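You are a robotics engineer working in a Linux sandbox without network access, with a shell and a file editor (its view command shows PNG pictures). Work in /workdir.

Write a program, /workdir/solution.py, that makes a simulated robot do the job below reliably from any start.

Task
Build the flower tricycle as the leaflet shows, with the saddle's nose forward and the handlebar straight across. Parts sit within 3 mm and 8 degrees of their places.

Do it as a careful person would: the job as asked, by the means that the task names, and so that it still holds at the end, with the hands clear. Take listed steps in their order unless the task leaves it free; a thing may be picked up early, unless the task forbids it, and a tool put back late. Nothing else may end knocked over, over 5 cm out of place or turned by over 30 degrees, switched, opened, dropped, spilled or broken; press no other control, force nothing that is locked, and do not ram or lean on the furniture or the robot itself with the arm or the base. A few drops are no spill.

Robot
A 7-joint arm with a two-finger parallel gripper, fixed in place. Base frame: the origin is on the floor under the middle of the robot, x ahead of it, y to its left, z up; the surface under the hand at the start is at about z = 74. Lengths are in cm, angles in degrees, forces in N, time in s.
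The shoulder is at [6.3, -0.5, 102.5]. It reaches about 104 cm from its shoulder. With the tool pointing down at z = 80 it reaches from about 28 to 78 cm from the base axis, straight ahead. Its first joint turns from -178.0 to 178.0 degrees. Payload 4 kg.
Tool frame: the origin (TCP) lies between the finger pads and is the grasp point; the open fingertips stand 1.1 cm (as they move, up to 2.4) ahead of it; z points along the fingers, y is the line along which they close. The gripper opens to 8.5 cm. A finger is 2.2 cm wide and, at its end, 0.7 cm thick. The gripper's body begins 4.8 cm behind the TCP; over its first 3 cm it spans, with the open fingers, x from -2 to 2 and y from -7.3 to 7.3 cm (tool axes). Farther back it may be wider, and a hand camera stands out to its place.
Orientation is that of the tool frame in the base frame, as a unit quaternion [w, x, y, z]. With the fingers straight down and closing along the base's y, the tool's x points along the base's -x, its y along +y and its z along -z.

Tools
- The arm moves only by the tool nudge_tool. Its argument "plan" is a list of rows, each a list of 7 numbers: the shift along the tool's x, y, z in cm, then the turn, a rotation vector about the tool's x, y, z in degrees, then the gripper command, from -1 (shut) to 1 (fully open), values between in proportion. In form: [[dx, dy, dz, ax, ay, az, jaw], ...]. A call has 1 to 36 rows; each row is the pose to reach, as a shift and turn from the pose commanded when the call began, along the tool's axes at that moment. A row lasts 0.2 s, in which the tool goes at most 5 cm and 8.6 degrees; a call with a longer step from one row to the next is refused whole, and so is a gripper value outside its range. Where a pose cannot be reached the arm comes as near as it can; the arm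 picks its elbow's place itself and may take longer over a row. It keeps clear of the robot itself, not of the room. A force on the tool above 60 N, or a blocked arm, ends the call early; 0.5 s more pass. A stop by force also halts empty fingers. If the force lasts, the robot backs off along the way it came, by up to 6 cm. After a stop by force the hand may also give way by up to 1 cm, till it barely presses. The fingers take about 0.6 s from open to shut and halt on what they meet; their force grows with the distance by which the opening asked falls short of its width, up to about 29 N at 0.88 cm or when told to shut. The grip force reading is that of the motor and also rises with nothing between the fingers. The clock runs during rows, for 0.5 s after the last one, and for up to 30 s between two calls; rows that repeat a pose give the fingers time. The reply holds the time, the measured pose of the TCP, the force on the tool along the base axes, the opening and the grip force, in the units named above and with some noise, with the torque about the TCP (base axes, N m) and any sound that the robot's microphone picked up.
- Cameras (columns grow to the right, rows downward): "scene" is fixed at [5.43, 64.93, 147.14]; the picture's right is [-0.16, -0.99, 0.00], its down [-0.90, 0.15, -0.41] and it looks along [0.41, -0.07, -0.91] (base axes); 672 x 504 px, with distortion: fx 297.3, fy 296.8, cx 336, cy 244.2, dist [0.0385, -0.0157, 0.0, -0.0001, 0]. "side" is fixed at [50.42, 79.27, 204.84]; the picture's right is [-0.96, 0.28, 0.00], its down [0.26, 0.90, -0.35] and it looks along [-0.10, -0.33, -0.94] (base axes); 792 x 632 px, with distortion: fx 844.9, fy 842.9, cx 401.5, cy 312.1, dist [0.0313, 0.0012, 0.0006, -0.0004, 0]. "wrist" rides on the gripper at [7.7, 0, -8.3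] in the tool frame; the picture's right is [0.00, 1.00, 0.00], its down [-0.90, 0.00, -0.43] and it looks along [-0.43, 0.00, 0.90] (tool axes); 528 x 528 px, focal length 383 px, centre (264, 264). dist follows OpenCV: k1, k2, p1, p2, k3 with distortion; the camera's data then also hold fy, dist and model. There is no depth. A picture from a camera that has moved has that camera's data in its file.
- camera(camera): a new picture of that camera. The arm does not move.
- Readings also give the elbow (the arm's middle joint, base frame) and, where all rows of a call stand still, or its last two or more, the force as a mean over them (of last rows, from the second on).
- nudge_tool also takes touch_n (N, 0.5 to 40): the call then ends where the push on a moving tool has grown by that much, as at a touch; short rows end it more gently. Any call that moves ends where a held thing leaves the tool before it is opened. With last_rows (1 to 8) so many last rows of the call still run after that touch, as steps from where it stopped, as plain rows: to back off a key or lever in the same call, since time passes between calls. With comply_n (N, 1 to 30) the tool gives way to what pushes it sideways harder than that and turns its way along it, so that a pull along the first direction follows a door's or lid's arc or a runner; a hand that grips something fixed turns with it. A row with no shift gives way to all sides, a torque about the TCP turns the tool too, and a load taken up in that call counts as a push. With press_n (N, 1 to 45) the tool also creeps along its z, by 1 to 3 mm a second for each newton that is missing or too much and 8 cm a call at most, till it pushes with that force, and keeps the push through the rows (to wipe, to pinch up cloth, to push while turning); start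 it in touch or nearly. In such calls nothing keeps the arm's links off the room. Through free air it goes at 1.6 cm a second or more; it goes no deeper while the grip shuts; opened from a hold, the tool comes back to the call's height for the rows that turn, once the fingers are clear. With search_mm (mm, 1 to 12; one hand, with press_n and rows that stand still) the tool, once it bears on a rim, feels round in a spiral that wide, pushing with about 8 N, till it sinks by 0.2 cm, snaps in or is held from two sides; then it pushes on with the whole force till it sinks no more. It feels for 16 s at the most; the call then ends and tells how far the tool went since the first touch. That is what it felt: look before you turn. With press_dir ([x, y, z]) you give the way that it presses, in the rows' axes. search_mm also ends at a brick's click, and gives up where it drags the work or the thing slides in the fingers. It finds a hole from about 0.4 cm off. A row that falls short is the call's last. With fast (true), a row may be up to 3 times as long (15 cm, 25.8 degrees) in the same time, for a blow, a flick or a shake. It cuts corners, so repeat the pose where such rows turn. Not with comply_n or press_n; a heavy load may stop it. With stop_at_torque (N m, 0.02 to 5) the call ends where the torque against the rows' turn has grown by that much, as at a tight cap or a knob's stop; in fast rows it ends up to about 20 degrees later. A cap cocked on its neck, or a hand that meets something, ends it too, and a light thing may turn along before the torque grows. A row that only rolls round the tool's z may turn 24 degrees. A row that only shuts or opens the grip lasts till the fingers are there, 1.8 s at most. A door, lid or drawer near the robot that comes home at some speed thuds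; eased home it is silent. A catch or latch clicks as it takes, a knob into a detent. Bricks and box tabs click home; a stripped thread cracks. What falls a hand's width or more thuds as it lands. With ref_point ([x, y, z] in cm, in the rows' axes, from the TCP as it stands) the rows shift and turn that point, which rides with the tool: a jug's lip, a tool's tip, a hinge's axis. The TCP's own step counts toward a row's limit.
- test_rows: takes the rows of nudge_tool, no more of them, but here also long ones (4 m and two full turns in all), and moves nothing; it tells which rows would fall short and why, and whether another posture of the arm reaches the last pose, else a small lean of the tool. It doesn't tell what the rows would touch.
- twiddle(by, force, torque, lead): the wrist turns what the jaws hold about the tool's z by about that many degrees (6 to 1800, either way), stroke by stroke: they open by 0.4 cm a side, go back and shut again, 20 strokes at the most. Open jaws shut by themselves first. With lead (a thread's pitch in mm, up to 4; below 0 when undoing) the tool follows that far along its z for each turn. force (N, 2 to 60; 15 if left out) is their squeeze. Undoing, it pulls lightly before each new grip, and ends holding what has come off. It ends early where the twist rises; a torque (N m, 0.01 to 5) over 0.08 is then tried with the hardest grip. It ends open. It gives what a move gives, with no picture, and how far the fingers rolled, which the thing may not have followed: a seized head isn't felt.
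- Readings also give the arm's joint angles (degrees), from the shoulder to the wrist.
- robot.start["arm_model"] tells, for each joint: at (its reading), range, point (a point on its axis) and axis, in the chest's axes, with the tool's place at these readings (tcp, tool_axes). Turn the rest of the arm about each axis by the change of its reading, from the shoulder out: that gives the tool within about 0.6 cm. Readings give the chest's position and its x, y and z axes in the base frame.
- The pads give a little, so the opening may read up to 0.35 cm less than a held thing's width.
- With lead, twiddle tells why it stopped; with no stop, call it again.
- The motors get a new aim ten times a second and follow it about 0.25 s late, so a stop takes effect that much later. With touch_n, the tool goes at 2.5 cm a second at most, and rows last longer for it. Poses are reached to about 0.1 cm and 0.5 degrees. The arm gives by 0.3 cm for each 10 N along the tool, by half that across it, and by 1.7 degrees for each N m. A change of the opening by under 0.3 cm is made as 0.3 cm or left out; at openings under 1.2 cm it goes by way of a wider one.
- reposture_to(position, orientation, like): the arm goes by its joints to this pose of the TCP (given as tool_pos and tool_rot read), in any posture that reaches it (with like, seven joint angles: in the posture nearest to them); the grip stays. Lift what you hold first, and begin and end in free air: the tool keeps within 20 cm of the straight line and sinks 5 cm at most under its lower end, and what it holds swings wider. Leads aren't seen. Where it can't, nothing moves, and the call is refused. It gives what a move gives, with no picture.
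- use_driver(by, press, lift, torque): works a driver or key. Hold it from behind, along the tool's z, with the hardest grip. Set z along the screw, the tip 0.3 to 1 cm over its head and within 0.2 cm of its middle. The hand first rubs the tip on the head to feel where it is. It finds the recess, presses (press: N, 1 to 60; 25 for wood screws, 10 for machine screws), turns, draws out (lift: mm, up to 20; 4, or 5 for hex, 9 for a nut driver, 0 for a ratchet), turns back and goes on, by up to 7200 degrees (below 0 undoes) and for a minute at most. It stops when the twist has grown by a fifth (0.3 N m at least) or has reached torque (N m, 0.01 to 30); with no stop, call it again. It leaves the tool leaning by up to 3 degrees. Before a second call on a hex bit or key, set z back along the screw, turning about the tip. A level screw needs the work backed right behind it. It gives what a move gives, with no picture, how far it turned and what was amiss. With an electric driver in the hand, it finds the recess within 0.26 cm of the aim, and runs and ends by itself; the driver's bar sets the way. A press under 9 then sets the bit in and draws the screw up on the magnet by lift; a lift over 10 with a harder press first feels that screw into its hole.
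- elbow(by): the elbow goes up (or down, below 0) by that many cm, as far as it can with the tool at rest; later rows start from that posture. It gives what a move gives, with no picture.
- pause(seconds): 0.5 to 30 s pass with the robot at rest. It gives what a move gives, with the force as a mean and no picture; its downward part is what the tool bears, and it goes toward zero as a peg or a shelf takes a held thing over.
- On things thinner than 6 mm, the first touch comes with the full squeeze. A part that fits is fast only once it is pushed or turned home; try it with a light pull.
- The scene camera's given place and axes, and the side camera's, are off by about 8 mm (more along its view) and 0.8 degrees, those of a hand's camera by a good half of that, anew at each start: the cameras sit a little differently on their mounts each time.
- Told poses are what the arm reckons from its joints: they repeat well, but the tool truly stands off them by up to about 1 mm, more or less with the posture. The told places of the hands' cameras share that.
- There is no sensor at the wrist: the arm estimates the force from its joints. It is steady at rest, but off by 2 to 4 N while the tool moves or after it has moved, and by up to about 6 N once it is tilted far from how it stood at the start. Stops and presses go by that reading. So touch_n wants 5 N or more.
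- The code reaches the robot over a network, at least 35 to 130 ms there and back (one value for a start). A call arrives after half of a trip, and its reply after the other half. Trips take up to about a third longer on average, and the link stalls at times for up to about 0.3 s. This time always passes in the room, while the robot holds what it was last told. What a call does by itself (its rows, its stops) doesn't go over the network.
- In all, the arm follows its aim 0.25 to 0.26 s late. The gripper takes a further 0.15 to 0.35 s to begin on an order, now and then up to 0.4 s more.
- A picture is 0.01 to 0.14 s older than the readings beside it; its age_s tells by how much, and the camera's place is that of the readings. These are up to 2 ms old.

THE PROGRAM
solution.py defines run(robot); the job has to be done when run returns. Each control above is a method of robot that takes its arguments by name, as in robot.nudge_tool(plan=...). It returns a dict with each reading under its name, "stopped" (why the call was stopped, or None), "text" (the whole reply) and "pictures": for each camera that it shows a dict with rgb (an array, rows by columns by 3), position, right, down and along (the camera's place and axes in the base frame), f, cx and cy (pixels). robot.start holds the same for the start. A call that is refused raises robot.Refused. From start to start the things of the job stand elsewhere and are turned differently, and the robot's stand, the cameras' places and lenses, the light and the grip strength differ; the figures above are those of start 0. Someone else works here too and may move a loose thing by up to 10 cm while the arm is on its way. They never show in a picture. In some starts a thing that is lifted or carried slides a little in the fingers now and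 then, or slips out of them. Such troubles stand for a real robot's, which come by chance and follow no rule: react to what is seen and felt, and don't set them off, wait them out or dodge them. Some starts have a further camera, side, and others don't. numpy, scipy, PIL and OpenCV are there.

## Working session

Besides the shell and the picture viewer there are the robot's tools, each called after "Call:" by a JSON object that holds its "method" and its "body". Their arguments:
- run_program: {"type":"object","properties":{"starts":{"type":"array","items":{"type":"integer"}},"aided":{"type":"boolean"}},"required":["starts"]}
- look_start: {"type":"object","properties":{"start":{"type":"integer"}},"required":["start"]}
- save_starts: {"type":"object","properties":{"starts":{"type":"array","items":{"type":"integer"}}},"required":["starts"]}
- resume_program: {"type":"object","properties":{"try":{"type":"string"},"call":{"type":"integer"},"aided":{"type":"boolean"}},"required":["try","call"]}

Start 0 reads:
t: 0.0
tool_pos: [45.4, 29.82, 102.65]
tool_rot: [0.0, -0.001, 1.0, 0.0]
wrist_force: [0.0, 0.0, 0.0]
ft_torque: [0.0, 0.0, 0.0]
width: 8.51
grasp_force: 0.2
joint angles: [32.7, 26.7, -6.9, 75.5, 3.2, 78.0, 140.5]
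elbow: [22.1, 9.69, 140.1]
chest position: [0.01, 0.02, 102.46]
chest axes: [[1.0, 0.0002, 0.0], [-0.0002, 1.0, 0.0], [0.0, 0.0, 1.0]]
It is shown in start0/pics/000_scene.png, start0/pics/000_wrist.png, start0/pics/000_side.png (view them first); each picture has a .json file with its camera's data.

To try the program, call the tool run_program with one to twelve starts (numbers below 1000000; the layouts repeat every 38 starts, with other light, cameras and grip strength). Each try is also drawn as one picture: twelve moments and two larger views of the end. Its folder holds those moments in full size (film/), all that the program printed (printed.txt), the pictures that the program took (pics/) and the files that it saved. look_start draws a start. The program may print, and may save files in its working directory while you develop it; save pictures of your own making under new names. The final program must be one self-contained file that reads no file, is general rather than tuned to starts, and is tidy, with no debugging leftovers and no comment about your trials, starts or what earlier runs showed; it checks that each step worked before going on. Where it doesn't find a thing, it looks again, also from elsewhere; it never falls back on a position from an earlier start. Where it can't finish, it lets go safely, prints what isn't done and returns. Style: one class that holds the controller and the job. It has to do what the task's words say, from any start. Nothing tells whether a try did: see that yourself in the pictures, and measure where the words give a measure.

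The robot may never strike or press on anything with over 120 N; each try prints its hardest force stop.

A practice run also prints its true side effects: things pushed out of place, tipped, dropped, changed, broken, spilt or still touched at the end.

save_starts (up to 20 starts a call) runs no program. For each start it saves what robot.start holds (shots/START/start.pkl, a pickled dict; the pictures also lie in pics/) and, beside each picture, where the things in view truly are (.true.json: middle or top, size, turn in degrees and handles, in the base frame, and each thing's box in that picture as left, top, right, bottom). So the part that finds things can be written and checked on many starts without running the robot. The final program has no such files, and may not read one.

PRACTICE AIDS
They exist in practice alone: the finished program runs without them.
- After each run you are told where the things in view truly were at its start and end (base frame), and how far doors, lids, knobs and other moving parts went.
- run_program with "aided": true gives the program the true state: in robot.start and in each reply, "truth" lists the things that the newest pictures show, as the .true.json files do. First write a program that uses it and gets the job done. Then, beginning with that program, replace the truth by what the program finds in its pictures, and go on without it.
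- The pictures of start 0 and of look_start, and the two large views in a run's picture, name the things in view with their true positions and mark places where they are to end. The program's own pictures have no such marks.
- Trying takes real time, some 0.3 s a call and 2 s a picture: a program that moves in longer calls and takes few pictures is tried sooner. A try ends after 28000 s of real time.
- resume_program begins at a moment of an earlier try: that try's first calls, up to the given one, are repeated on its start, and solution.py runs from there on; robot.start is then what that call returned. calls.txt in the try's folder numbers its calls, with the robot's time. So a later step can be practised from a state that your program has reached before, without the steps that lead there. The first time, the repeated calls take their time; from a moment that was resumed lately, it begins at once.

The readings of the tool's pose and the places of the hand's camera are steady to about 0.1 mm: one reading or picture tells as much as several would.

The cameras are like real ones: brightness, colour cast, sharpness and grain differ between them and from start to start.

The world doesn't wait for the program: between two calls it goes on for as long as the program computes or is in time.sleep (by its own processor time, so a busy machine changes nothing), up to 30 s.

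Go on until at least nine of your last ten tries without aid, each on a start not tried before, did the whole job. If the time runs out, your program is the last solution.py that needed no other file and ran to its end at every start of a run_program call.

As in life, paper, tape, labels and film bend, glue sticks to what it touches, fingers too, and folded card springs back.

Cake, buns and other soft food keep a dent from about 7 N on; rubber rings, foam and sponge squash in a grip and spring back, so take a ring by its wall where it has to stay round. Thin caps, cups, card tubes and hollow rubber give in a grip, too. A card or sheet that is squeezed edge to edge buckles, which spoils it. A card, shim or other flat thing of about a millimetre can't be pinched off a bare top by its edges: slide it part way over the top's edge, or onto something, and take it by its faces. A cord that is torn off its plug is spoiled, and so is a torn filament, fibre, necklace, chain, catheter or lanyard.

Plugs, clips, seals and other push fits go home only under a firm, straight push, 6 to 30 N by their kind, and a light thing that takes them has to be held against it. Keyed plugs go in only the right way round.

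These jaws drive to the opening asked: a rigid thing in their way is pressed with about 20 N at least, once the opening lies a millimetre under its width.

```bash
cd /workdir; ls -laR . | head -50; cat start0/pics/*.json; nproc; free -g; python3 -c "import numpy, scipy, cv2, PIL; print(numpy.__version__, scipy.__version__, cv2.__version__, PIL.__version__)"; python3 --version
```

```text
.:
total 16
drwxr-xr-x  4 agent agent 4096 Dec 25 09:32 .
drwxr-xr-x 22 root  root  4096 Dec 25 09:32 ..
drwxr-xr-x  2 agent agent 4096 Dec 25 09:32 pics
drwxr-xr-x  3 agent agent 4096 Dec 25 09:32 start0

./pics:
total 8
drwxr-xr-x 2 agent agent 4096 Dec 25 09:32 .
drwxr-xr-x 4 agent agent 4096 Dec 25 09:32 ..

./start0:
total 12
drwxr-xr-x 3 agent agent 4096 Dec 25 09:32 .
drwxr-xr-x 4 agent agent 4096 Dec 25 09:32 ..
drwxr-xr-x 2 agent agent 4096 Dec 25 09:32 pics

./start0/pics:
total 1520
drwxr-xr-x 2 agent agent   4096 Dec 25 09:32 .
drwxr-xr-x 3 agent agent   4096 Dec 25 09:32 ..
-rw-r--r-- 1 agent agent    272 Jan  1  1970 000_scene.json
-rw-r--r-- 1 agent agent 469065 Jan  1  1970 000_scene.png
-rw-r--r-- 1 agent agent    270 Jan  1  1970 000_side.json
-rw-r--r-- 1 agent agent 692822 Jan  1  1970 000_side.png
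-rw-r--r-- 1 agent agent    192 Jan  1  1970 000_wrist.json
-rw-r--r-- 1 agent agent 365216 Jan  1  1970 000_wrist.png
{"position": [5.43, 64.93, 147.14], "right": [-0.1628, -0.9867, 0.0], "down": [-0.8982, 0.1482, -0.4139], "along": [0.4084, -0.0674, -0.9103], "f": 297.3, "cx": 336.0, "cy": 244.2, "fy": 296.8, "dist": [0.0385, -0.0157, 0.0, -0.0001, 0], "model": "radial", "age_s": 0.036}{"position": [50.42, 79.27, 204.84], "right": [-0.9601, 0.2795, 0.0], "down": [0.262, 0.9, -0.3483], "along": [-0.0974, -0.3345, -0.9374], "f": 844.9, "cx": 401.5, "cy": 312.1, "fy": 842.9, "dist": [0.0313, 0.0012, 0.0006, -0.0004, 0], "model": "radial", "age_s": 0.027}{"position": [37.59, 29.94, 110.98], "right": [-0.0006, 1.0, 0.001], "down": [0.9024, 0.0001, 0.4307], "along": [0.4307, 0.0013, -0.9024], "f": 382.7, "cx": 264.0, "cy": 264.0, "age_s": 0.042}2
               total        used        free      shared  buff/cache   available
Mem:               3           0           3           0           0           3
Swap:              0           0           0
2.3.5 1.16.1 4.12.0 12.3.0
Python 3.13.15
```

View /workdir/start0/pics/000_scene.png

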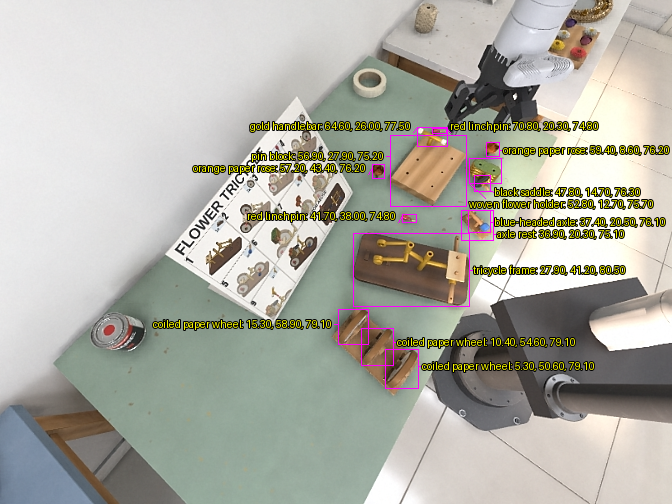

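View /workdir/start0/pics/000_wrist.png

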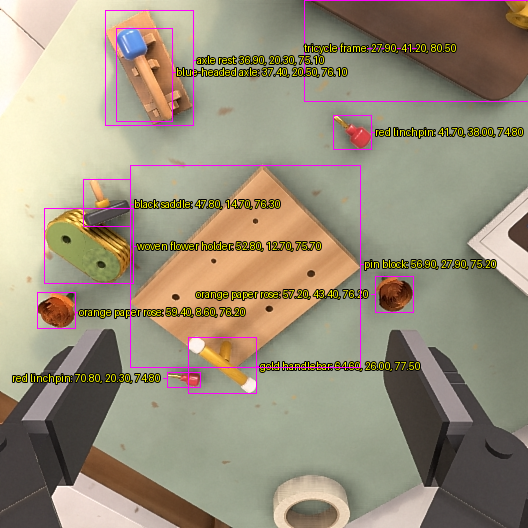

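View /workdir/start0/pics/000_side.png

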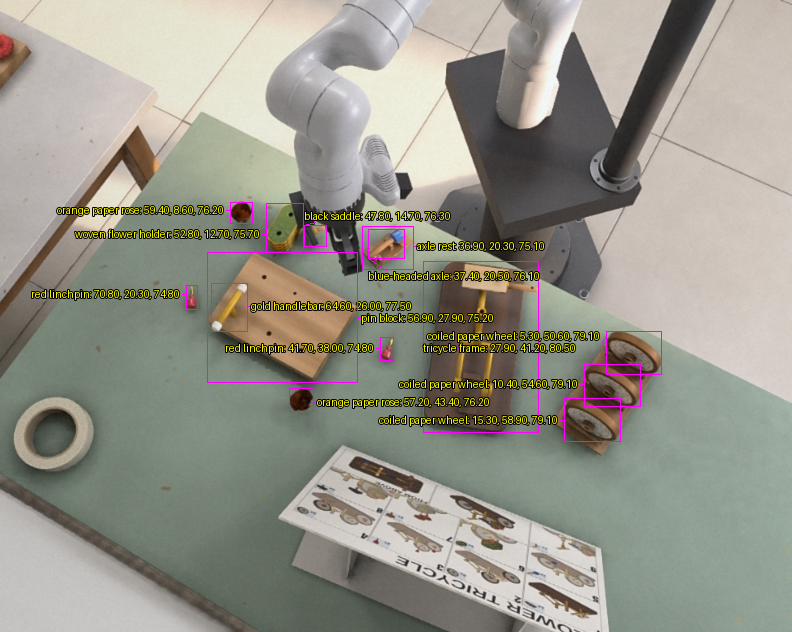

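Call:
{"method": "save_starts", "body": {"starts": [0,1,2,3,4,5,6,7,8,9,10,11,12,13,14,15,16,17,18,19]}}

```text
shots/0: start.pkl, pics/000_scene.true.json, pics/000_wrist.true.json, pics/000_side.true.json
shots/1: start.pkl, pics/000_scene.true.json, pics/000_wrist.true.json, pics/000_side.true.json
shots/2: start.pkl, pics/000_scene.true.json, pics/000_wrist.true.json, pics/000_side.true.json
shots/3: start.pkl, pics/000_scene.true.json, pics/000_wrist.true.json, pics/000_side.true.json
shots/4: start.pkl, pics/000_scene.true.json, pics/000_wrist.true.json, pics/000_side.true.json
shots/5: start.pkl, pics/000_scene.true.json, pics/000_wrist.true.json, pics/000_side.true.json
shots/6: start.pkl, pics/000_scene.true.json, pics/000_wrist.true.json, pics/000_side.true.json
shots/7: start.pkl, pics/000_scene.true.json, pics/000_wrist.true.json, pics/000_side.true.json
shots/8: start.pkl, pics/000_scene.true.json, pics/000_wrist.true.json, pics/000_side.true.json
shots/9: start.pkl, pics/000_scene.true.json, pics/000_wrist.true.json, pics/000_side.true.json
shots/10: start.pkl, pics/000_scene.true.json, pics/000_wrist.true.json, pics/000_side.true.json
shots/11: start.pkl, pics/000_scene.true.json, pics/000_wrist.true.json, pics/000_side.true.json
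shots/12: start.pkl, pics/000_scene.true.json, pics/000_wrist.true.json, pics/000_side.true.json
shots/13: start.pkl, pics/000_scene.true.json, pics/000_wrist.true.json, pics/000_side.true.json
shots/14: start.pkl, pics/000_scene.true.json, pics/000_wrist.true.json, pics/000_side.true.json
shots/15: start.pkl, pics/000_scene.true.json, pics/000_wrist.true.json, pics/000_side.true.json
shots/16: start.pkl, pics/000_scene.true.json, pics/000_wrist.true.json, pics/000_side.true.json
shots/17: start.pkl, pics/000_scene.true.json, pics/000_wrist.true.json, pics/000_side.true.json
shots/18: start.pkl, pics/000_scene.true.json, pics/000_wrist.true.json, pics/000_side.true.json
shots/19: start.pkl, pics/000_scene.true.json, pics/000_wrist.true.json, pics/000_side.true.json
```

```bash
cd /workdir; ls shots/0 shots/0/pics; cat shots/0/pics/000_scene.true.json; echo; python3 -c "
import pickle
d=pickle.load(open('shots/0/start.pkl','rb'))
for k,v in d.items():
    if k=='pictures':
        for c,p in v.items():
            print(c,{a:(b if a!='rgb' else b.shape) for a,b in p.items()})
    else: print(k,v)
"
```

```text
shots/0:
pics
start.pkl

shots/0/pics:
000_scene.json
000_scene.png
000_scene.true.json
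000_side.json
000_side.png
000_side.true.json
000_wrist.json
000_wrist.png
000_wrist.true.json
{"time_s": 0.0, "things": [{"name": "tricycle frame", "centre": [27.9, 41.2, 80.5], "size": [28.0, 17.2, 13.0], "yaw": 65.0, "tilt": 0, "foot_top_z": [74.0, 87.0], "box": [353, 233, 469, 306]}, {"name": "coiled paper wheel", "centre": [5.3, 50.6, 79.1], "size": [9.0, 9.0, 3.2], "yaw": -52.0, "tilt": 90, "foot_top_z": [74.4, 83.8], "box": [385, 349, 418, 388]}, {"name": "coiled paper wheel", "centre": [10.4, 54.6, 79.1], "size": [9.0, 9.0, 3.2], "yaw": -52.0, "tilt": 90, "foot_top_z": [74.4, 83.8], "box": [361, 328, 393, 365]}, {"name": "coiled paper wheel", "centre": [15.3, 58.9, 79.1], "size": [9.0, 9.0, 3.2], "yaw": -52.0, "tilt": 90, "foot_top_z": [74.4, 83.8], "box": [338, 309, 368, 344]}, {"name": "red linchpin", "centre": [41.7, 38.0, 74.8], "size": [1.6, 1.6, 4.0], "yaw": -36.0, "tilt": 90, "foot_top_z": [73.7, 75.9], "box": [402, 214, 416, 222]}, {"name": "orange paper rose", "centre": [57.2, 43.4, 76.2], "size": [3.6, 3.6, 4.4], "yaw": 45.0, "tilt": 0, "foot_top_z": [74.0, 78.4], "box": [372, 164, 384, 178]}, {"name": "red linchpin", "centre": [70.8, 20.3, 74.8], "size": [1.6, 1.6, 4.0], "yaw": 166.0, "tilt": 90, "foot_top_z": [74.0, 75.6], "box": [432, 128, 446, 133]}, {"name": "orange paper rose", "centre": [59.4, 8.6, 76.2], "size": [3.6, 3.6, 4.4], "yaw": -167.0, "tilt": 0, "foot_top_z": [74.0, 78.4], "box": [486, 142, 499, 156]}, {"name": "black saddle", "centre": [47.8, 14.7, 76.3], "size": [4.2, 3.1, 3.8], "yaw": -77.0, "tilt": 90, "foot_top_z": [73.6, 78.9], "box": [474, 175, 490, 191]}, {"name": "gold handlebar", "centre": [64.6, 26.0, 77.5], "size": [1.4, 8.8, 6.1], "yaw": -45.0, "tilt": 0, "foot_top_z": [74.4, 80.5], "box": [417, 127, 447, 146]}, {"name": "blue-headed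 axle", "centre": [37.4, 20.5, 76.1], "size": [2.0, 2.0, 7.1], "yaw": -67.0, "tilt": 90, "foot_top_z": [75.1, 77.1], "box": [468, 210, 490, 232]}, {"name": "woven flower holder", "centre": [52.8, 12.7, 75.7], "size": [4.1, 7.6, 3.4], "yaw": 137.0, "tilt": 0, "foot_top_z": [74.0, 77.4], "box": [469, 158, 501, 183]}, {"name": "pin block", "centre": [56.9, 27.9, 75.2], "size": [20.0, 14.0, 2.4], "yaw": -45.0, "tilt": 0, "foot_top_z": [74.0, 76.4], "box": [390, 135, 466, 206]}, {"name": "axle rest", "centre": [36.9, 20.3, 75.1], "size": [4.0, 8.0, 2.2], "yaw": -67.0, "tilt": 0, "foot_top_z": [74.0, 76.2], "box": [461, 210, 493, 240]}]}
stopped None
text t: 0.0
tool_pos: [45.4, 29.82, 102.65]
tool_rot: [0.0, -0.001, 1.0, 0.0]
wrist_force: [0.0, 0.0, 0.0]
ft_torque: [0.0, 0.0, 0.0]
width: 8.51
grasp_force: 0.2
joint angles: [32.7, 26.7, -6.9, 75.5, 3.2, 78.0, 140.5]
elbow: [22.1, 9.69, 140.1]
chest position: [0.01, 0.02, 102.46]
chest axes: [[1.0, 0.0002, 0.0], [-0.0002, 1.0, 0.0], [0.0, 0.0, 1.0]]
t 0.0
tool_pos [45.4, 29.82, 102.65]
tool_rot [0.0, -0.001, 1.0, 0.0]
wrist_force [0.0, 0.0, 0.0]
ft_torque [0.0, 0.0, 0.0]
width 8.51
grasp_force 0.2
joint angles [32.7, 26.7, -6.9, 75.5, 3.2, 78.0, 140.5]
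elbow [22.1, 9.69, 140.1]
chest position [0.01, 0.02, 102.46]
chest axes [[1.0, 0.0002, 0.0], [-0.0002, 1.0, 0.0], [0.0, 0.0, 1.0]]
scene {'position': array([  5.43,  64.93, 147.14]), 'right': array([-0.1628, -0.9867,  0.    ]), 'down': array([-0.8982,  0.1482, -0.4139]), 'along': array([ 0.4084, -0.0674, -0.9103]), 'f': 297.3, 'cx': 336.0, 'cy': 244.2, 'fy': 296.8, 'dist': array([ 0.0385, -0.0157,  0.    , -0.0001,  0.    ]), 'model': 'radial', 'age_s': 0.036, 'rgb': (504, 672, 3)}
wrist {'position': array([ 37.59,  29.94, 110.98]), 'right': array([-6.e-04,  1.e+00,  1.e-03]), 'down': array([9.024e-01, 1.000e-04, 4.307e-01]), 'along': array([ 0.4307,  0.0013, -0.9024]), 'f': 382.7, 'cx': 264.0, 'cy': 264.0, 'age_s': 0.042, 'rgb': (528, 528, 3)}
side {'position': array([ 50.42,  79.27, 204.84]), 'right': array([-0.9601,  0.2795,  0.    ]), 'down': array([ 0.262 ,  0.9   , -0.3483]), 'along': array([-0.0974, -0.3345, -0.9374]), 'f': 844.9, 'cx': 401.5, 'cy': 312.1, 'fy': 842.9, 'dist': array([ 0.0313,  0.0012,  0.0006, -0.0004,  0.    ]), 'model': 'radial', 'age_s': 0.027, 'rgb': (632, 792, 3)}
arm_model {'at': [32.7, 26.69, -6.93, 75.52, 3.17, 77.99, 140.49], 'range': [[-175.0, 175.0], [-126.0, 126.0], [-175.0, 175.0], [2.0, 145.0], [-175.0, 175.0], [-117.0, 117.0], [-175.0, 175.0]], 'point': [[6.0, 0.0, -12.84], [6.29, -0.45, 0.0], [14.59, 4.12, 18.8], [22.14, 9.72, 37.63], [37.46, 23.19, 33.32], [45.43, 29.81, 31.11], [45.42, 29.82, 14.37]], 'axis': [[0.0, 0.0, 1.0], [-0.5402, 0.8416, 0.0], [-0.378, -0.2426, -0.8934], [-0.627, 0.7771, 0.0542], [-0.754, -0.6229, 0.2083], [-0.6369, 0.771, 0.0002], [0.0003, 0.0, 1.0]], 'slides': [False, False, False, False, False, False, False], 'tcp': [45.41, 29.82, 0.16], 'tool_axes': [[-1.0, -0.0008, 0.0003], [-0.0008, 1.0, 0.0], [-0.0003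, 0.0, -1.0]]}
```

```bash
cd /workdir; cat > /tmp/m.py <<'E'
import pickle, json, numpy as np, cv2
ims=[]
for s in range(20):
    d=pickle.load(open(f'shots/{s}/start.pkl','rb'))
    print(s,d['tool_pos'],d['tool_rot'],d['joint angles'],d['chest position'],list(d['pictures']) if 'pictures' in d else [k for k in d if k in('scene','side','wrist')], d['pictures']['scene']['position'],d['pictures']['scene']['f'],d['pictures']['wrist']['f'])
    ims.append(d['pictures']['scene']['rgb'])
for k in range(5):
    g=np.vstack([np.hstack(ims[4*k:4*k+2]),np.hstack(ims[4*k+2:4*k+4])])
    cv2.imwrite(f'pics/sc{k}.png',g[...,::-1])
E
python3 /tmp/m.py
```

```text
0 [45.4, 29.82, 102.65] [0.0, -0.001, 1.0, 0.0] [32.7, 26.7, -6.9, 75.5, 3.2, 78.0, 140.5] [0.01, 0.02, 102.46] ['scene', 'wrist', 'side'] [  5.43  64.93 147.14] 297.3 382.7
1 [48.54, 8.65, 103.56] [0.0, -0.001, 1.0, 0.0] [-28.1, 31.0, -64.7, 85.3, 28.1, 81.5, 142.6] [0.01, -0.01, 102.48] ['scene', 'wrist', 'side'] [  5.21  64.48 147.22] 288.4 382.7
2 [48.79, 3.41, 103.87] [0.001, -0.001, 1.0, 0.0] [-35.8, 30.0, -64.9, 85.9, 27.3, 81.3, 149.9] [0.0, 0.02, 102.51] ['scene', 'wrist', 'side'] [ 22.14  64.43 131.22] 244.2 382.7
3 [9.66, 42.67, 105.65] [0.0, 0.0, 1.0, 0.0] [84.2, 16.6, -1.1, 84.8, 0.3, 78.6, 94.8] [-0.0, 0.0, 102.5] ['scene', 'wrist', 'side'] [  5.41  64.93 147.13] 341.0 382.7
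4 [45.93, 0.96, 105.45] [-0.001, -0.001, 1.0, -0.001] [-47.1, 44.0, -95.8, 88.7, 43.9, 95.1, 133.9] [-0.02, 0.02, 102.49] ['scene', 'wrist', 'side'] [ 22.47  64.65 131.23] 244.2 382.7
5 [54.1, 5.24, 101.39] [0.0, 0.0, 1.0, 0.0] [-24.1, 34.9, -53.8, 78.4, 28.0, 80.4, 150.9] [0.0, 0.0, 102.48] ['scene', 'wrist', 'side'] [ 22.08  64.52 147.17] 289.2 382.7
6 [13.99, 43.8, 103.7] [0.0, 0.0, 1.0, 0.0] [79.3, 19.4, -0.2, 84.4, 0.1, 76.2, 100.4] [-0.01, -0.01, 102.47] ['scene', 'wrist', 'side'] [ 22.28  49.88 147.09] 335.4 382.7
7 [43.17, 15.76, 108.37] [-0.001, 0.001, 1.0, 0.0] [-19.4, 23.0, -62.9, 83.5, 20.4, 85.8, 136.9] [0.0, -0.01, 102.5] ['scene', 'wrist', 'side'] [ 22.36  49.82 147.13] 258.2 382.7
8 [45.95, 1.76, 102.86] [0.0, 0.0, 1.0, 0.0] [-41.5, 25.8, -64.6, 92.4, 23.8, 77.0, 153.6] [-0.0, 0.01, 102.49] ['scene', 'wrist', 'side'] [  5.67  64.83 147.31] 288.9 382.7
9 [-0.44, 37.62, 107.48] [-0.001, 0.001, 1.0, 0.0] [97.2, 9.9, -2.7, 90.2, 0.4, 79.9, 80.0] [-0.01, -0.01, 102.48] ['scene', 'wrist', 'side'] [ 39.72  49.68 147.14] 356.5 382.7
10 [45.85, 3.4, 106.98] [0.0, 0.0, 1.0, 0.0] [-43.9, 41.0, -93.7, 86.3, 41.1, 95.2, 133.5] [-0.01, -0.0, 102.49] ['scene', 'wrist', 'side'] [  5.7   64.74 131.36] 281.7 382.7
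11 [42.95, 16.5, 101.9] [0.0, 0.0, 1.0, 0.0] [-4.5, 18.9, -38.5, 93.3, 12.3, 72.0, 143.8] [0.01, -0.01, 102.47] ['scene', 'wrist', 'side'] [ 39.76 -64.38 131.29] 266.0 382.7
12 [43.03, 16.17, 105.31] [0.0, 0.001, 1.0, 0.0] [-2.3, 16.6, -34.3, 88.8, 9.4, 77.6, 147.0] [0.01, -0.0, 102.49] ['scene', 'wrist', 'side'] [ 40.37 -64.35 131.36] 256.7 382.7
13 [45.52, -6.62, 109.39] [0.0, 0.001, 1.0, 0.0] [8.7, 12.2, 23.5, 84.6, -4.9, 84.2, -165.1] [-0.01, -0.02, 102.48] ['scene', 'wrist', 'side'] [ 21.84  64.2  131.44] 303.4 382.7
14 [18.38, 42.13, 101.01] [0.0, 0.0, 1.0, 0.0] [73.5, 19.7, 0.2, 89.1, -0.1, 71.2, 106.7] [-0.0, 0.01, 102.47] ['scene', 'wrist', 'side'] [ 39.61 -64.44 147.31] 264.9 382.7
15 [46.5, -12.37, 101.57] [0.0, 0.001, 1.0, -0.001] [12.7, 19.8, 41.2, 92.4, -13.4, 72.8, -149.3] [0.0, 0.0, 102.48] ['scene', 'wrist', 'side'] [ 40.44  64.45 147.33] 271.8 382.7
16 [20.47, 41.17, 102.71] [0.0, 0.0, 1.0, 0.0] [69.0, 18.7, -1.9, 87.4, 0.6, 73.9, 109.0] [-0.0, -0.01, 102.47] ['scene', 'wrist', 'side'] [ 39.96  64.67 131.11] 258.4 382.7
17 [47.42, 26.59, 106.79] [0.0, 0.0, 1.0, 0.0] [21.8, 26.4, -18.2, 69.5, 8.0, 85.2, 141.1] [-0.01, -0.01, 102.48] ['scene', 'wrist', 'side'] [ 22.27  64.67 131.14] 244.2 382.7
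18 [38.96, 17.34, 100.65] [0.0, 0.0, 1.0, 0.0] [-1.1, 14.5, -35.9, 100.5, 9.1, 68.0, 142.6] [0.02, 0.01, 102.49] ['scene', 'wrist', 'side'] [  5.52 -64.2  131.66] 277.5 382.7
19 [32.43, 42.16, 100.1] [0.0, 0.0, 1.0, 0.0] [60.4, 27.6, 4.2, 78.5, -2.0, 74.0, 124.0] [-0.01, 0.0, 102.48] ['scene', 'wrist', 'side'] [ 39.95  64.44 131.21] 354.7 382.7
```

Call:
{"method": "save_starts", "body": {"starts": [20,21,22,23,24,25,26,27,28,29,30,31,32,33,34,35,36,37]}}

```text
shots/20: start.pkl, pics/000_scene.true.json, pics/000_wrist.true.json, pics/000_side.true.json
shots/21: start.pkl, pics/000_scene.true.json, pics/000_wrist.true.json, pics/000_side.true.json
shots/22: start.pkl, pics/000_scene.true.json, pics/000_wrist.true.json, pics/000_side.true.json
shots/23: start.pkl, pics/000_scene.true.json, pics/000_wrist.true.json, pics/000_side.true.json
shots/24: start.pkl, pics/000_scene.true.json, pics/000_wrist.true.json, pics/000_side.true.json
shots/25: start.pkl, pics/000_scene.true.json, pics/000_wrist.true.json, pics/000_side.true.json
shots/26: start.pkl, pics/000_scene.true.json, pics/000_wrist.true.json, pics/000_side.true.json
shots/27: start.pkl, pics/000_scene.true.json, pics/000_wrist.true.json, pics/000_side.true.json
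shots/28: start.pkl, pics/000_scene.true.json, pics/000_wrist.true.json, pics/000_side.true.json
shots/29: start.pkl, pics/000_scene.true.json, pics/000_wrist.true.json, pics/000_side.true.json
shots/30: start.pkl, pics/000_scene.true.json, pics/000_wrist.true.json, pics/000_side.true.json
shots/31: start.pkl, pics/000_scene.true.json, pics/000_wrist.true.json, pics/000_side.true.json
shots/32: start.pkl, pics/000_scene.true.json, pics/000_wrist.true.json, pics/000_side.true.json
shots/33: start.pkl, pics/000_scene.true.json, pics/000_wrist.true.json, pics/000_side.true.json
shots/34: start.pkl, pics/000_scene.true.json, pics/000_wrist.true.json, pics/000_side.true.json
shots/35: start.pkl, pics/000_scene.true.json, pics/000_wrist.true.json, pics/000_side.true.json
shots/36: start.pkl, pics/000_scene.true.json, pics/000_wrist.true.json, pics/000_side.true.json
shots/37: start.pkl, pics/000_scene.true.json, pics/000_wrist.true.json, pics/000_side.true.json
```

View /workdir/pics/sc0.png

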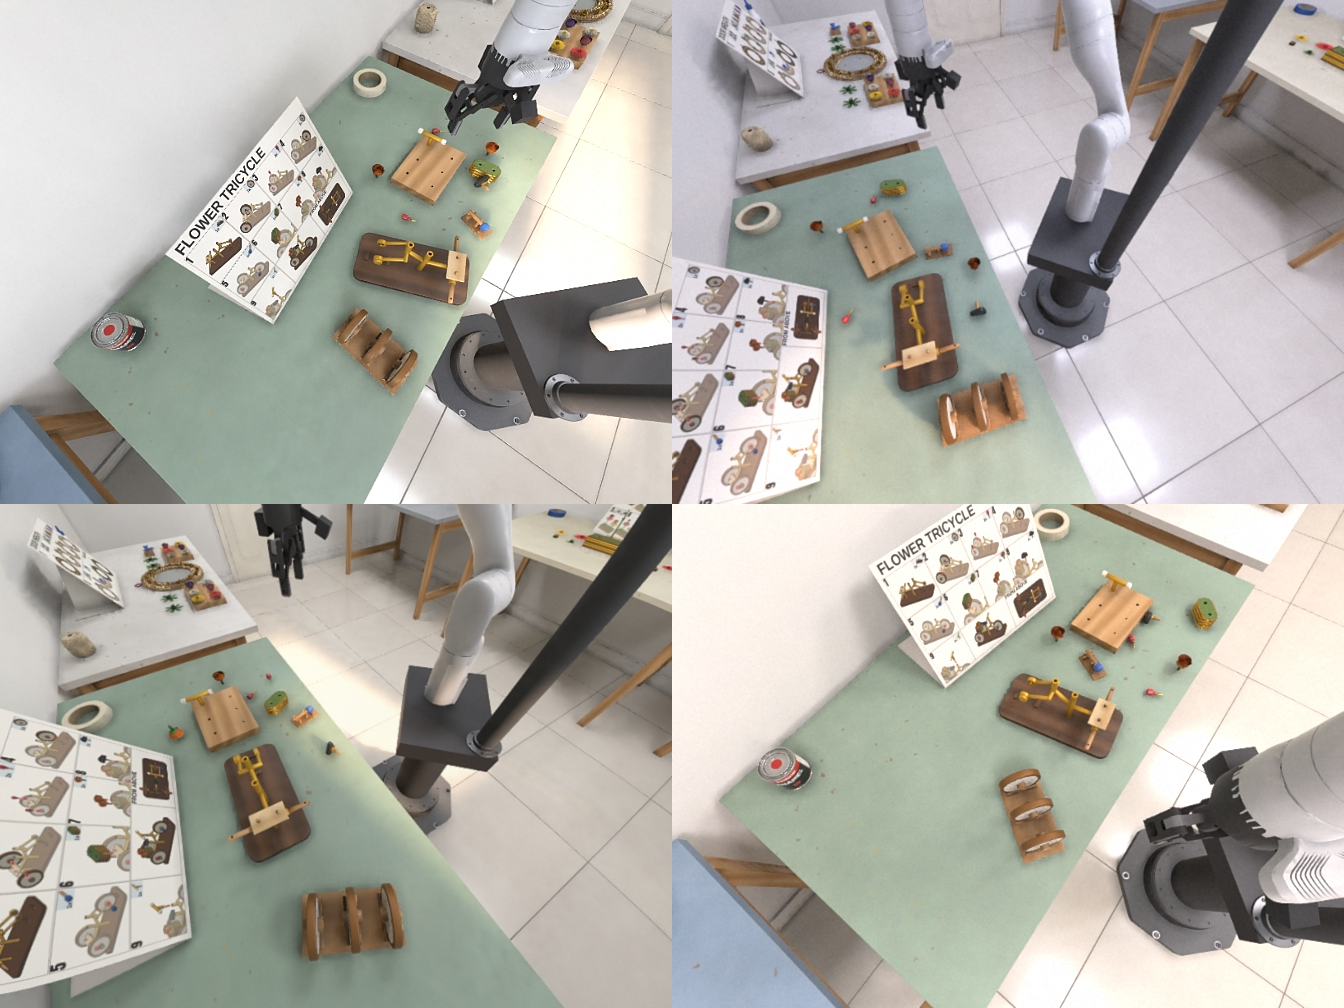

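View /workdir/pics/sc3.png

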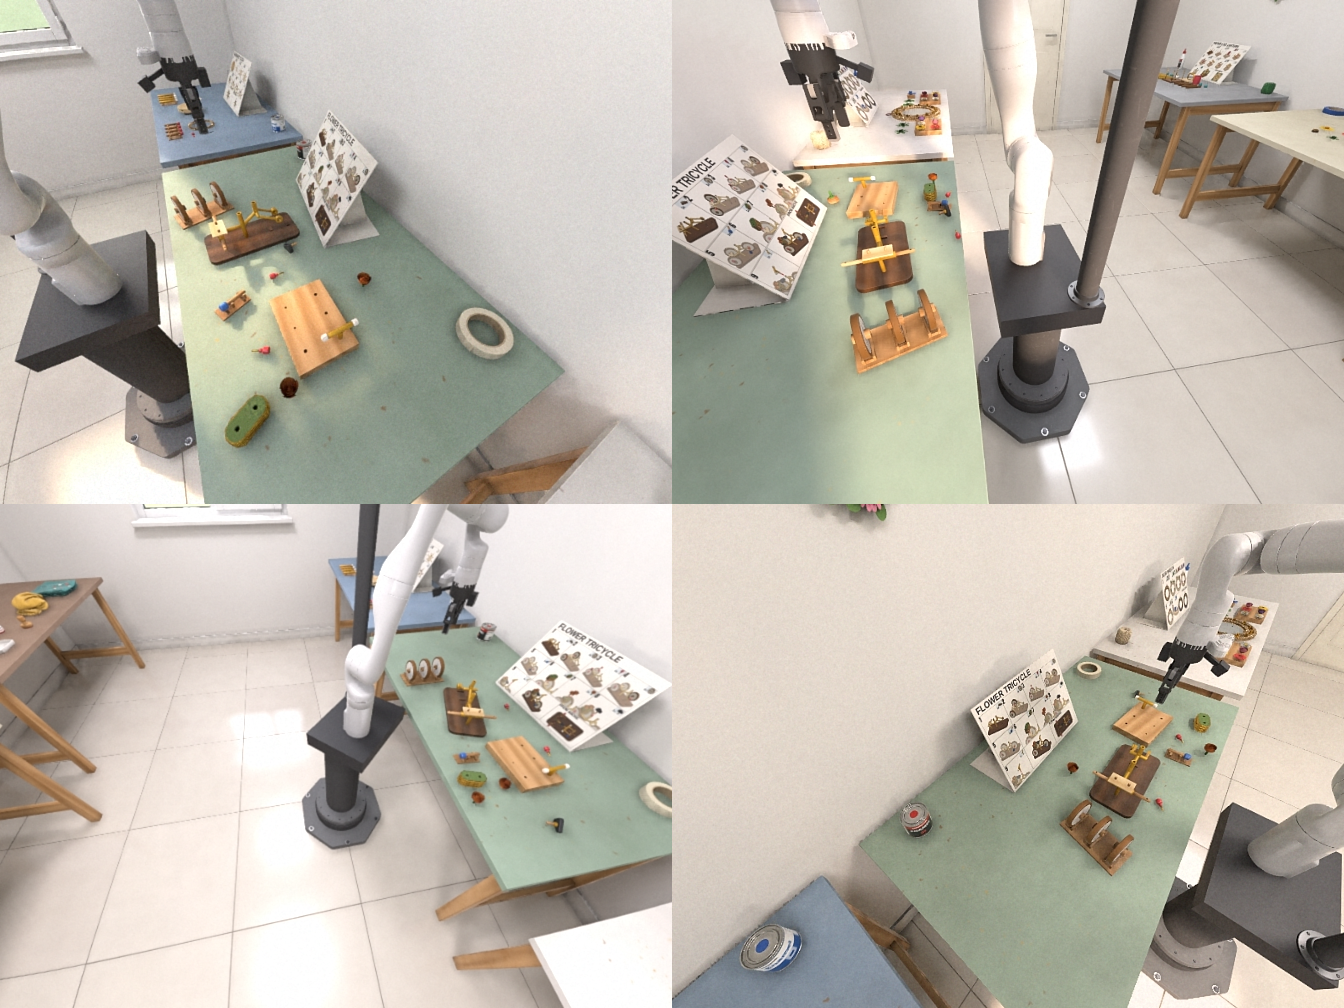

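```bash
cd /workdir; cat > /tmp/m.py <<'E'
import pickle, json, numpy as np, cv2, glob
short={'tricycle frame':'F','coiled paper wheel':'W','red linchpin':'P','orange paper rose':'R','black saddle':'S','gold handlebar':'H','blue-headed axle':'A','woven flower holder':'B','pin block':'K','axle rest':'r'}
for s in range(38):
    d=pickle.load(open(f'shots/{s}/start.pkl','rb'))
    th={}
    for f in glob.glob(f'shots/{s}/pics/*.true.json'):
        for t in json.load(open(f))['things']:
            th[(t['name'],tuple(t['centre']))]=t
    out=[]
    for (n,c),t in sorted(th.items(),key=lambda x:list(short).index(x[0][0]) if x[0][0] in short else 99):
        if n in('axle rest',): continue
        out.append(f"{short.get(n,n)}({c[0]:.0f},{c[1]:.0f},{c[2]:.1f}|{t['yaw']:.0f},{t['tilt']})")
    print(s,'side' in d['pictures'],' '.join(out))
E
python3 /tmp/m.py
```

```text
0 True F(28,41,80.5|65,0) W(5,51,79.1|-52,90) W(10,55,79.1|-52,90) W(15,59,79.1|-52,90) P(42,38,74.8|-36,90) P(71,20,74.8|166,90) R(57,43,76.2|45,0) R(59,9,76.2|-167,0) S(48,15,76.3|-77,90) H(65,26,77.5|-45,0) A(37,20,76.1|-67,90) B(53,13,75.7|137,0) K(57,28,75.2|-45,0)
1 True F(34,52,80.5|-52,0) W(7,59,79.1|-52,90) W(12,63,79.1|-52,90) W(17,67,79.1|-52,90) P(71,20,74.8|-151,90) P(53,57,74.8|-179,90) R(78,38,76.2|-73,0) R(28,32,76.2|-63,0) S(23,43,75.2|32,90) H(66,34,77.5|-34,0) A(42,31,76.1|-55,90) B(67,14,75.7|120,0) K(58,35,75.2|-34,0)
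2 True F(46,45,80.5|-50,0) W(15,62,79.1|-71,90) W(21,64,79.1|-71,90) W(27,66,79.1|-71,90) P(61,5,74.8|38,90) P(64,13,74.8|163,90) R(78,33,76.2|146,180) R(76,10,76.2|92,0) S(33,29,76.1|176,90) H(75,22,77.5|-45,0) A(45,19,76.1|-35,90) B(54,16,75.7|-20,0) K(68,24,75.2|-45,0)
3 True F(43,48,80.5|56,0) W(14,58,79.1|-80,90) W(20,59,79.1|-80,90) W(27,60,79.1|-80,90) P(46,24,74.8|154,90) P(62,25,74.8|90,90) R(52,16,76.2|162,0) R(66,44,76.2|-140,0) S(69,17,75.2|-29,90) H(79,26,77.5|-45,0) A(57,37,76.1|-74,90) B(67,4,75.7|-93,0) wheel stand(20,59,75.0|-80,0)
4 True F(26,33,80.5|140,0) W(12,51,79.1|-26,90) W(15,56,79.1|-26,90) W(18,62,79.1|-26,90) P(41,44,74.8|-89,90) P(48,16,74.8|168,90) R(66,10,76.2|-29,0) R(56,4,76.2|129,0) S(72,20,75.2|18,90) H(62,22,77.5|-45,0) A(36,15,76.1|-11,90) B(43,9,75.7|142,0) K(54,24,75.2|-45,0)
5 True F(42,42,80.5|-62,0) W(18,60,79.1|-57,90) W(23,64,79.1|-57,90) W(28,68,79.1|-57,90) P(35,24,74.8|25,90) P(45,14,74.8|86,90) R(67,34,76.2|163,0) R(55,28,76.2|39,0) S(65,7,75.2|53,90) H(72,19,77.5|-45,0) A(53,14,76.1|-60,90) B(57,5,75.7|-64,0) K(64,21,75.2|-45,0)
6 True F(42,34,80.5|-131,0) W(15,37,79.1|-33,90) W(18,42,79.1|-33,90) W(22,48,79.1|-33,90) P(37,8,74.8|-171,90) P(34,15,74.8|83,90) R(58,4,76.2|-17,0) R(61,32,76.2|-20,0) S(59,27,75.2|-47,90) H(75,13,77.5|-37,0) A(46,12,76.1|-9,90) B(49,-3,75.7|33,0) wheel stand(18,42,75.0|-33,0)
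7 True F(34,47,80.5|52,0) W(9,53,79.1|-58,90) W(14,57,79.1|-58,90) W(20,61,79.1|-58,90) P(60,9,74.8|-118,90) P(50,3,74.8|90,90) R(65,25,76.2|-50,0) R(71,12,76.2|178,0) S(62,18,75.2|-12,90) H(60,29,77.5|-48,0) A(45,20,76.1|-62,90) B(49,14,75.7|-37,0) K(52,31,75.2|-48,0)
8 True F(34,34,80.5|-46,0) W(17,56,79.1|-56,90) W(22,59,79.1|-56,90) W(28,63,79.1|-56,90) P(54,39,74.8|163,90) P(40,2,74.8|-166,90) R(73,-0,76.2|-146,0) R(51,25,76.2|46,0) S(34,10,75.2|-114,90) H(70,14,77.5|-45,0) A(45,15,76.1|-27,90) B(54,-3,75.7|-7,0) K(62,16,75.2|-45,0)
9 True F(29,40,80.5|-56,0) W(6,50,79.1|-34,90) W(10,55,79.1|-34,90) W(13,61,79.1|-34,90) P(47,30,74.8|16,90) P(32,15,74.8|-40,90) R(48,36,76.2|4,180) R(70,31,76.2|140,0) S(54,8,75.2|-161,90) H(65,19,77.5|-45,0) A(40,14,76.1|-43,90) B(51,3,75.7|102,0) wheel stand(10,55,75.0|-34,0)
10 True F(33,38,80.5|12,0) W(15,52,79.1|-40,90) W(20,56,79.1|-40,90) W(24,62,79.1|-40,90) P(43,14,74.7|-6,87) P(71,22,74.8|-78,90) R(66,-6,76.2|162,0) R(40,6,76.2|-40,0) S(55,5,75.2|-54,90) H(69,15,77.5|-42,0) A(41,17,76.1|-42,90) B(56,1,75.7|-77,0) K(61,17,75.2|-42,0)
11 True F(42,1,80.5|-83,0) W(32,29,79.1|-89,90) W(39,29,79.1|-89,90) W(45,29,79.1|-89,90) P(63,-0,74.8|-103,90) P(44,-45,74.8|-35,90) R(34,-31,76.2|177,0) R(67,-22,76.2|147,0) S(61,-49,75.2|-27,90) H(54,-37,77.5|-90,0) A(32,-20,76.1|-60,90) B(33,-39,75.7|36,0) wheel stand(39,29,75.0|-89,0) leaflet(78,4,87.3|-94,0)
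12 True F(46,1,80.5|1,0) W(28,21,79.1|-76,90) W(35,22,79.1|-76,90) W(41,24,79.1|-76,90) P(38,-36,74.8|64,90) P(48,-17,74.8|-92,90) R(67,-32,76.2|131,0) R(40,-47,76.2|-69,0) S(55,-9,75.2|103,90) H(54,-42,77.5|-90,0) A(35,-21,76.1|-68,90) B(32,-48,75.7|114,0) wheel stand(35,22,75.0|-76,0) leaflet(77,5,87.3|-100,0)
13 True F(45,-7,80.5|-81,0) W(32,19,79.1|-72,90) W(38,21,79.1|-72,90) W(44,24,79.1|-72,90) P(24,-13,74.8|-169,90) P(26,-38,74.8|153,90) R(66,-40,76.2|137,180) R(32,-48,76.2|-58,0) S(28,-24,76.1|37,90) H(56,-45,77.5|-89,0) A(30,-30,76.1|-99,90) B(33,-39,75.7|180,0) leaflet(75,-14,87.3|-87,0)
14 True F(36,33,80.5|115,0) W(9,41,79.1|-44,90) W(13,45,79.1|-44,90) W(18,50,79.1|-44,90) P(50,45,74.8|-156,90) P(67,28,74.8|-154,90) R(58,6,75.2|-37,63) R(52,-7,76.2|-21,0) S(72,-1,75.2|-70,90) H(68,16,77.5|-42,0) A(45,10,76.1|-49,90) B(49,0,75.7|-63,0) wheel stand(13,46,75.0|-44,0)
15 True F(45,-2,80.5|-89,0) W(37,25,79.1|-103,90) W(43,23,79.1|-103,90) W(50,22,79.1|-103,90) P(33,2,74.8|39,90) P(36,-30,74.8|44,90) R(59,8,76.2|9,0) R(27,-29,76.2|65,0) S(58,-48,75.2|-70,90) H(53,-37,77.5|-97,0) A(35,-21,76.1|-86,90) B(33,-43,75.7|-164,0) K(50,-30,75.2|-97,0) leaflet(79,5,87.3|-89,0) wheel stand(43,23,75.0|-103,0)
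16 True F(38,35,80.5|-157,0) W(14,53,79.1|-75,90) W(20,55,79.1|-75,90) W(26,57,79.1|-75,90) P(64,29,76.7|70,3) P(83,12,74.8|169,90) R(59,31,76.2|91,0) R(59,5,76.2|-10,0) S(77,7,75.2|43,90) H(75,15,77.5|-45,0) A(45,14,76.1|-20,90) B(78,30,75.7|-92,0) wheel stand(20,55,75.0|-75,0)
17 True F(32,39,80.5|27,0) W(10,46,79.1|-19,90) W(12,52,79.1|-19,90) W(14,58,79.1|-19,90) P(61,11,76.7|64,0) P(65,30,74.8|90,90) R(59,-5,76.2|-16,0) R(71,36,76.2|8,0) S(55,0,75.2|-142,90) H(68,16,77.5|-44,0) A(40,20,76.1|-55,90) B(49,2,75.7|83,0) K(60,18,75.2|-44,0) leaflet(57,61,87.3|-41,0)
18 True F(42,10,80.5|35,0) W(40,42,79.1|-120,90) W(46,39,79.1|-120,90) W(52,36,79.1|-120,90) P(40,-15,74.8|151,90) P(62,2,74.8|-163,90) R(63,-29,76.2|-51,0) R(54,-34,76.2|-99,0) S(46,-27,76.3|-65,0) H(54,-27,77.5|-90,0) A(31,-14,76.1|-73,90) B(33,-30,75.7|19,0) wheel stand(46,39,75.0|-120,0) leaflet(76,2,87.3|-93,0)
19 True F(37,39,80.5|134,0) W(12,44,79.1|-47,90) W(17,49,79.1|-47,90) W(21,54,79.1|-47,90) P(46,8,74.8|138,90) P(75,26,74.8|85,90) R(30,26,76.2|153,0) R(71,43,76.2|135,0) S(55,53,74.9|43,72) H(72,19,77.5|-45,0) A(48,17,76.1|-38,90) B(54,10,75.7|-122,0) wheel stand(17,49,75.0|-47,0) leaflet(57,67,87.3|-43,0)
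20 True F(34,41,80.5|-40,0) W(10,56,79.1|-70,90) W(16,58,79.1|-70,90) W(22,61,79.1|-70,90) P(36,13,74.8|96,90) P(45,13,74.8|114,90) R(49,29,76.2|-60,0) R(47,51,76.2|-41,0) S(62,34,75.2|-58,90) H(71,18,77.5|-49,0) A(42,21,76.1|-35,90) B(54,10,75.7|-101,0) K(63,21,75.2|-49,0) leaflet(62,63,87.3|-40,0)
21 True F(40,33,80.5|18,0) W(23,50,79.1|-55,90) W(29,53,79.1|-55,90) W(34,57,79.1|-55,90) P(42,11,74.8|-45,90) P(76,28,74.8|8,90) R(73,6,76.2|151,0) R(58,-0,76.2|-36,0) S(57,7,75.2|-75,90) H(73,18,77.5|-51,0) A(51,15,76.1|-49,90) B(70,-4,75.7|-157,0) wheel stand(29,53,75.0|-55,0) leaflet(63,55,87.3|-48,0)
22 True F(35,36,80.5|-15,0) W(17,54,79.1|-56,90) W(22,57,79.1|-56,90) W(28,61,79.1|-56,90) P(49,4,74.8|-151,90) P(59,44,74.8|166,90) R(48,54,76.2|29,0) R(57,-2,76.2|-86,0) S(83,15,75.2|-4,90) H(72,19,77.5|-45,0) A(49,17,76.1|-67,90) B(59,7,75.7|-55,0) wheel stand(22,58,75.0|-56,0)
23 True F(31,32,80.5|83,0) W(10,47,79.1|-48,90) W(15,52,79.1|-48,90) W(19,56,79.1|-48,90) P(37,6,74.8|-46,90) P(40,5,74.8|48,90) R(66,1,76.2|-156,0) R(73,31,76.2|-138,0) S(46,2,75.2|61,90) H(67,14,77.5|-47,0) A(44,12,76.1|-57,90) B(53,4,75.7|17,0) K(60,16,75.2|-47,0) leaflet(47,65,87.3|-36,0)
24 True F(40,31,80.5|44,0) W(18,42,79.1|-48,90) W(23,46,79.1|-48,90) W(27,51,79.1|-48,90) P(66,-4,74.8|80,90) P(79,18,74.8|0,90) R(56,29,76.2|-42,0) R(74,26,76.2|-87,0) S(74,3,75.2|60,90) H(69,13,77.5|-40,0) A(45,11,76.1|-46,90) B(53,1,75.7|-3,0) K(61,15,75.2|-40,0)
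25 True F(42,42,80.5|-140,0) W(21,58,79.1|-71,90) W(27,60,79.1|-71,90) W(33,62,79.1|-71,90) P(56,1,74.8|153,90) P(66,10,74.8|-33,90) R(91,30,76.2|-163,0) R(48,25,76.2|-53,0) S(64,-1,75.2|130,90) H(79,19,77.5|-45,0) A(56,11,76.1|-23,90) B(58,36,75.7|175,0) wheel stand(27,60,75.0|-71,0)
26 True F(38,37,80.5|-51,0) W(16,61,79.1|-69,90) W(23,63,79.1|-69,90) W(28,66,79.1|-69,90) P(64,13,74.8|-146,90) P(52,52,74.8|-57,90) R(74,35,76.2|11,0) R(53,45,76.2|-66,0) S(59,34,76.1|100,90) H(74,22,77.5|-42,0) A(50,15,76.1|-14,90) B(62,4,75.7|-144,0) K(67,23,75.2|-42,0)
27 True F(34,32,80.5|131,0) W(19,48,79.1|-39,90) W(23,52,79.1|-39,90) W(27,58,79.1|-39,90) P(42,42,74.8|-132,90) P(40,4,74.8|74,90) R(52,33,76.2|159,0) R(73,4,76.2|-143,0) S(74,40,75.2|72,90) H(68,11,77.5|-55,0) A(47,8,76.1|-45,90) B(56,-2,75.7|-173,0) wheel stand(23,53,75.0|-39,0)
28 True F(53,38,80.5|45,0) W(35,51,79.1|-73,90) W(41,53,79.1|-73,90) W(47,55,79.1|-73,90) P(58,19,74.8|157,90) P(39,25,74.8|-41,90) R(66,33,75.2|-9,63) R(63,7,76.2|-168,0) S(95,14,76.1|-172,90) H(77,18,77.5|-47,0) A(48,15,76.1|-48,90) B(79,1,75.7|33,0) wheel stand(41,53,75.0|-73,0)
29 True F(50,32,80.5|148,0) W(20,48,79.1|-51,90) W(25,52,79.1|-51,90) W(30,57,79.1|-51,90) P(78,30,74.8|-128,90) P(42,14,74.8|44,90) R(71,-0,76.2|140,0) R(63,24,76.2|-13,180) S(57,1,75.2|123,90) H(86,14,77.5|-41,0) A(55,9,76.1|-34,90) B(67,7,75.7|38,0) wheel stand(25,52,75.0|-51,0) leaflet(58,58,87.3|-46,0)
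30 True F(35,45,80.5|-136,0) W(16,62,79.1|-76,90) W(22,63,79.1|-76,90) W(29,65,79.1|-76,90) P(70,36,74.8|-43,90) P(30,22,74.8|-78,90) R(55,14,75.2|109,63) R(40,9,76.2|109,0) S(67,45,75.2|94,90) H(65,23,77.5|-52,0) A(43,19,76.1|-32,90) B(55,6,75.7|-141,0) wheel stand(22,64,75.0|-76,0)
31 True F(45,50,80.5|-44,0) W(14,56,79.1|-63,90) W(20,59,79.1|-63,90) W(25,63,79.1|-63,90) P(39,27,74.8|-157,90) P(46,31,74.8|116,90) R(77,37,76.2|116,0) R(76,7,76.2|112,0) S(55,34,75.2|178,90) H(78,25,77.5|-45,0) A(56,20,76.1|-68,90) B(63,12,75.7|120,0) K(71,27,75.2|-45,0)
32 True F(38,31,80.5|-47,0) W(7,40,79.1|-34,90) W(11,45,79.1|-34,90) W(14,51,79.1|-34,90) P(55,-4,74.8|-59,90) P(61,3,74.8|19,90) R(23,26,76.2|-125,0) R(53,36,76.2|81,0) S(59,-2,75.2|110,90) H(68,15,77.5|-45,0) A(44,12,76.1|-47,90) B(33,15,75.7|-35,0) wheel stand(11,45,75.0|-34,0)
33 True F(24,34,80.5|-34,0) W(1,49,79.1|-37,90) W(5,54,79.1|-37,90) W(8,59,79.1|-37,90) P(47,33,74.8|-56,90) P(44,42,74.8|-84,90) R(64,9,76.2|156,180) R(67,37,76.2|-73,0) S(42,14,76.1|-134,90) H(61,22,77.5|-41,0) A(38,20,76.1|-49,90) B(51,6,75.7|-79,0) K(53,23,75.2|-41,0) leaflet(45,68,87.3|-33,0)
34 True F(42,40,80.5|-50,0) W(20,51,79.1|-26,90) W(23,57,79.1|-26,90) W(25,63,79.1|-26,90) P(62,47,74.8|93,90) P(48,12,74.8|106,90) R(54,25,76.2|102,0) R(54,53,76.2|26,0) S(78,6,75.2|156,90) H(77,28,77.5|-46,0) A(62,16,76.1|-47,90) B(57,5,75.7|-51,0) K(70,31,75.2|-46,0)
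35 True F(30,42,80.5|42,0) W(12,61,79.1|-65,90) W(18,64,79.1|-65,90) W(24,67,79.1|-65,90) P(55,45,74.8|-118,90) P(56,8,74.8|98,90) R(76,13,76.2|-172,0) R(43,37,76.2|-138,0) S(62,40,75.2|154,90) H(68,24,77.5|-43,0) A(43,16,76.1|-42,90) B(50,4,75.7|-135,0) wheel stand(18,64,75.0|-65,0)
36 True F(41,37,80.5|136,0) W(23,55,79.1|-58,90) W(28,58,79.1|-58,90) W(34,62,79.1|-58,90) P(34,16,74.8|39,90) P(75,22,74.8|64,90) R(62,5,76.2|-51,0) R(87,30,76.2|67,0) S(63,31,75.2|-141,90) H(76,14,77.5|-47,0) A(51,11,76.1|-77,90) B(59,-4,75.7|-150,0) K(69,16,75.2|-47,0) leaflet(60,64,87.3|-50,0)
37 True F(39,35,80.5|-29,0) W(25,55,79.1|-36,90) W(29,60,79.1|-36,90) W(33,66,79.1|-36,90) P(67,34,74.8|47,90) P(54,49,74.8|-156,90) R(68,5,76.2|150,0) R(66,11,76.2|-119,0) S(58,44,75.2|40,90) H(76,18,77.5|-44,0) A(55,14,76.1|-30,90) B(84,6,75.7|-36,0) K(68,20,75.2|-44,0)
```

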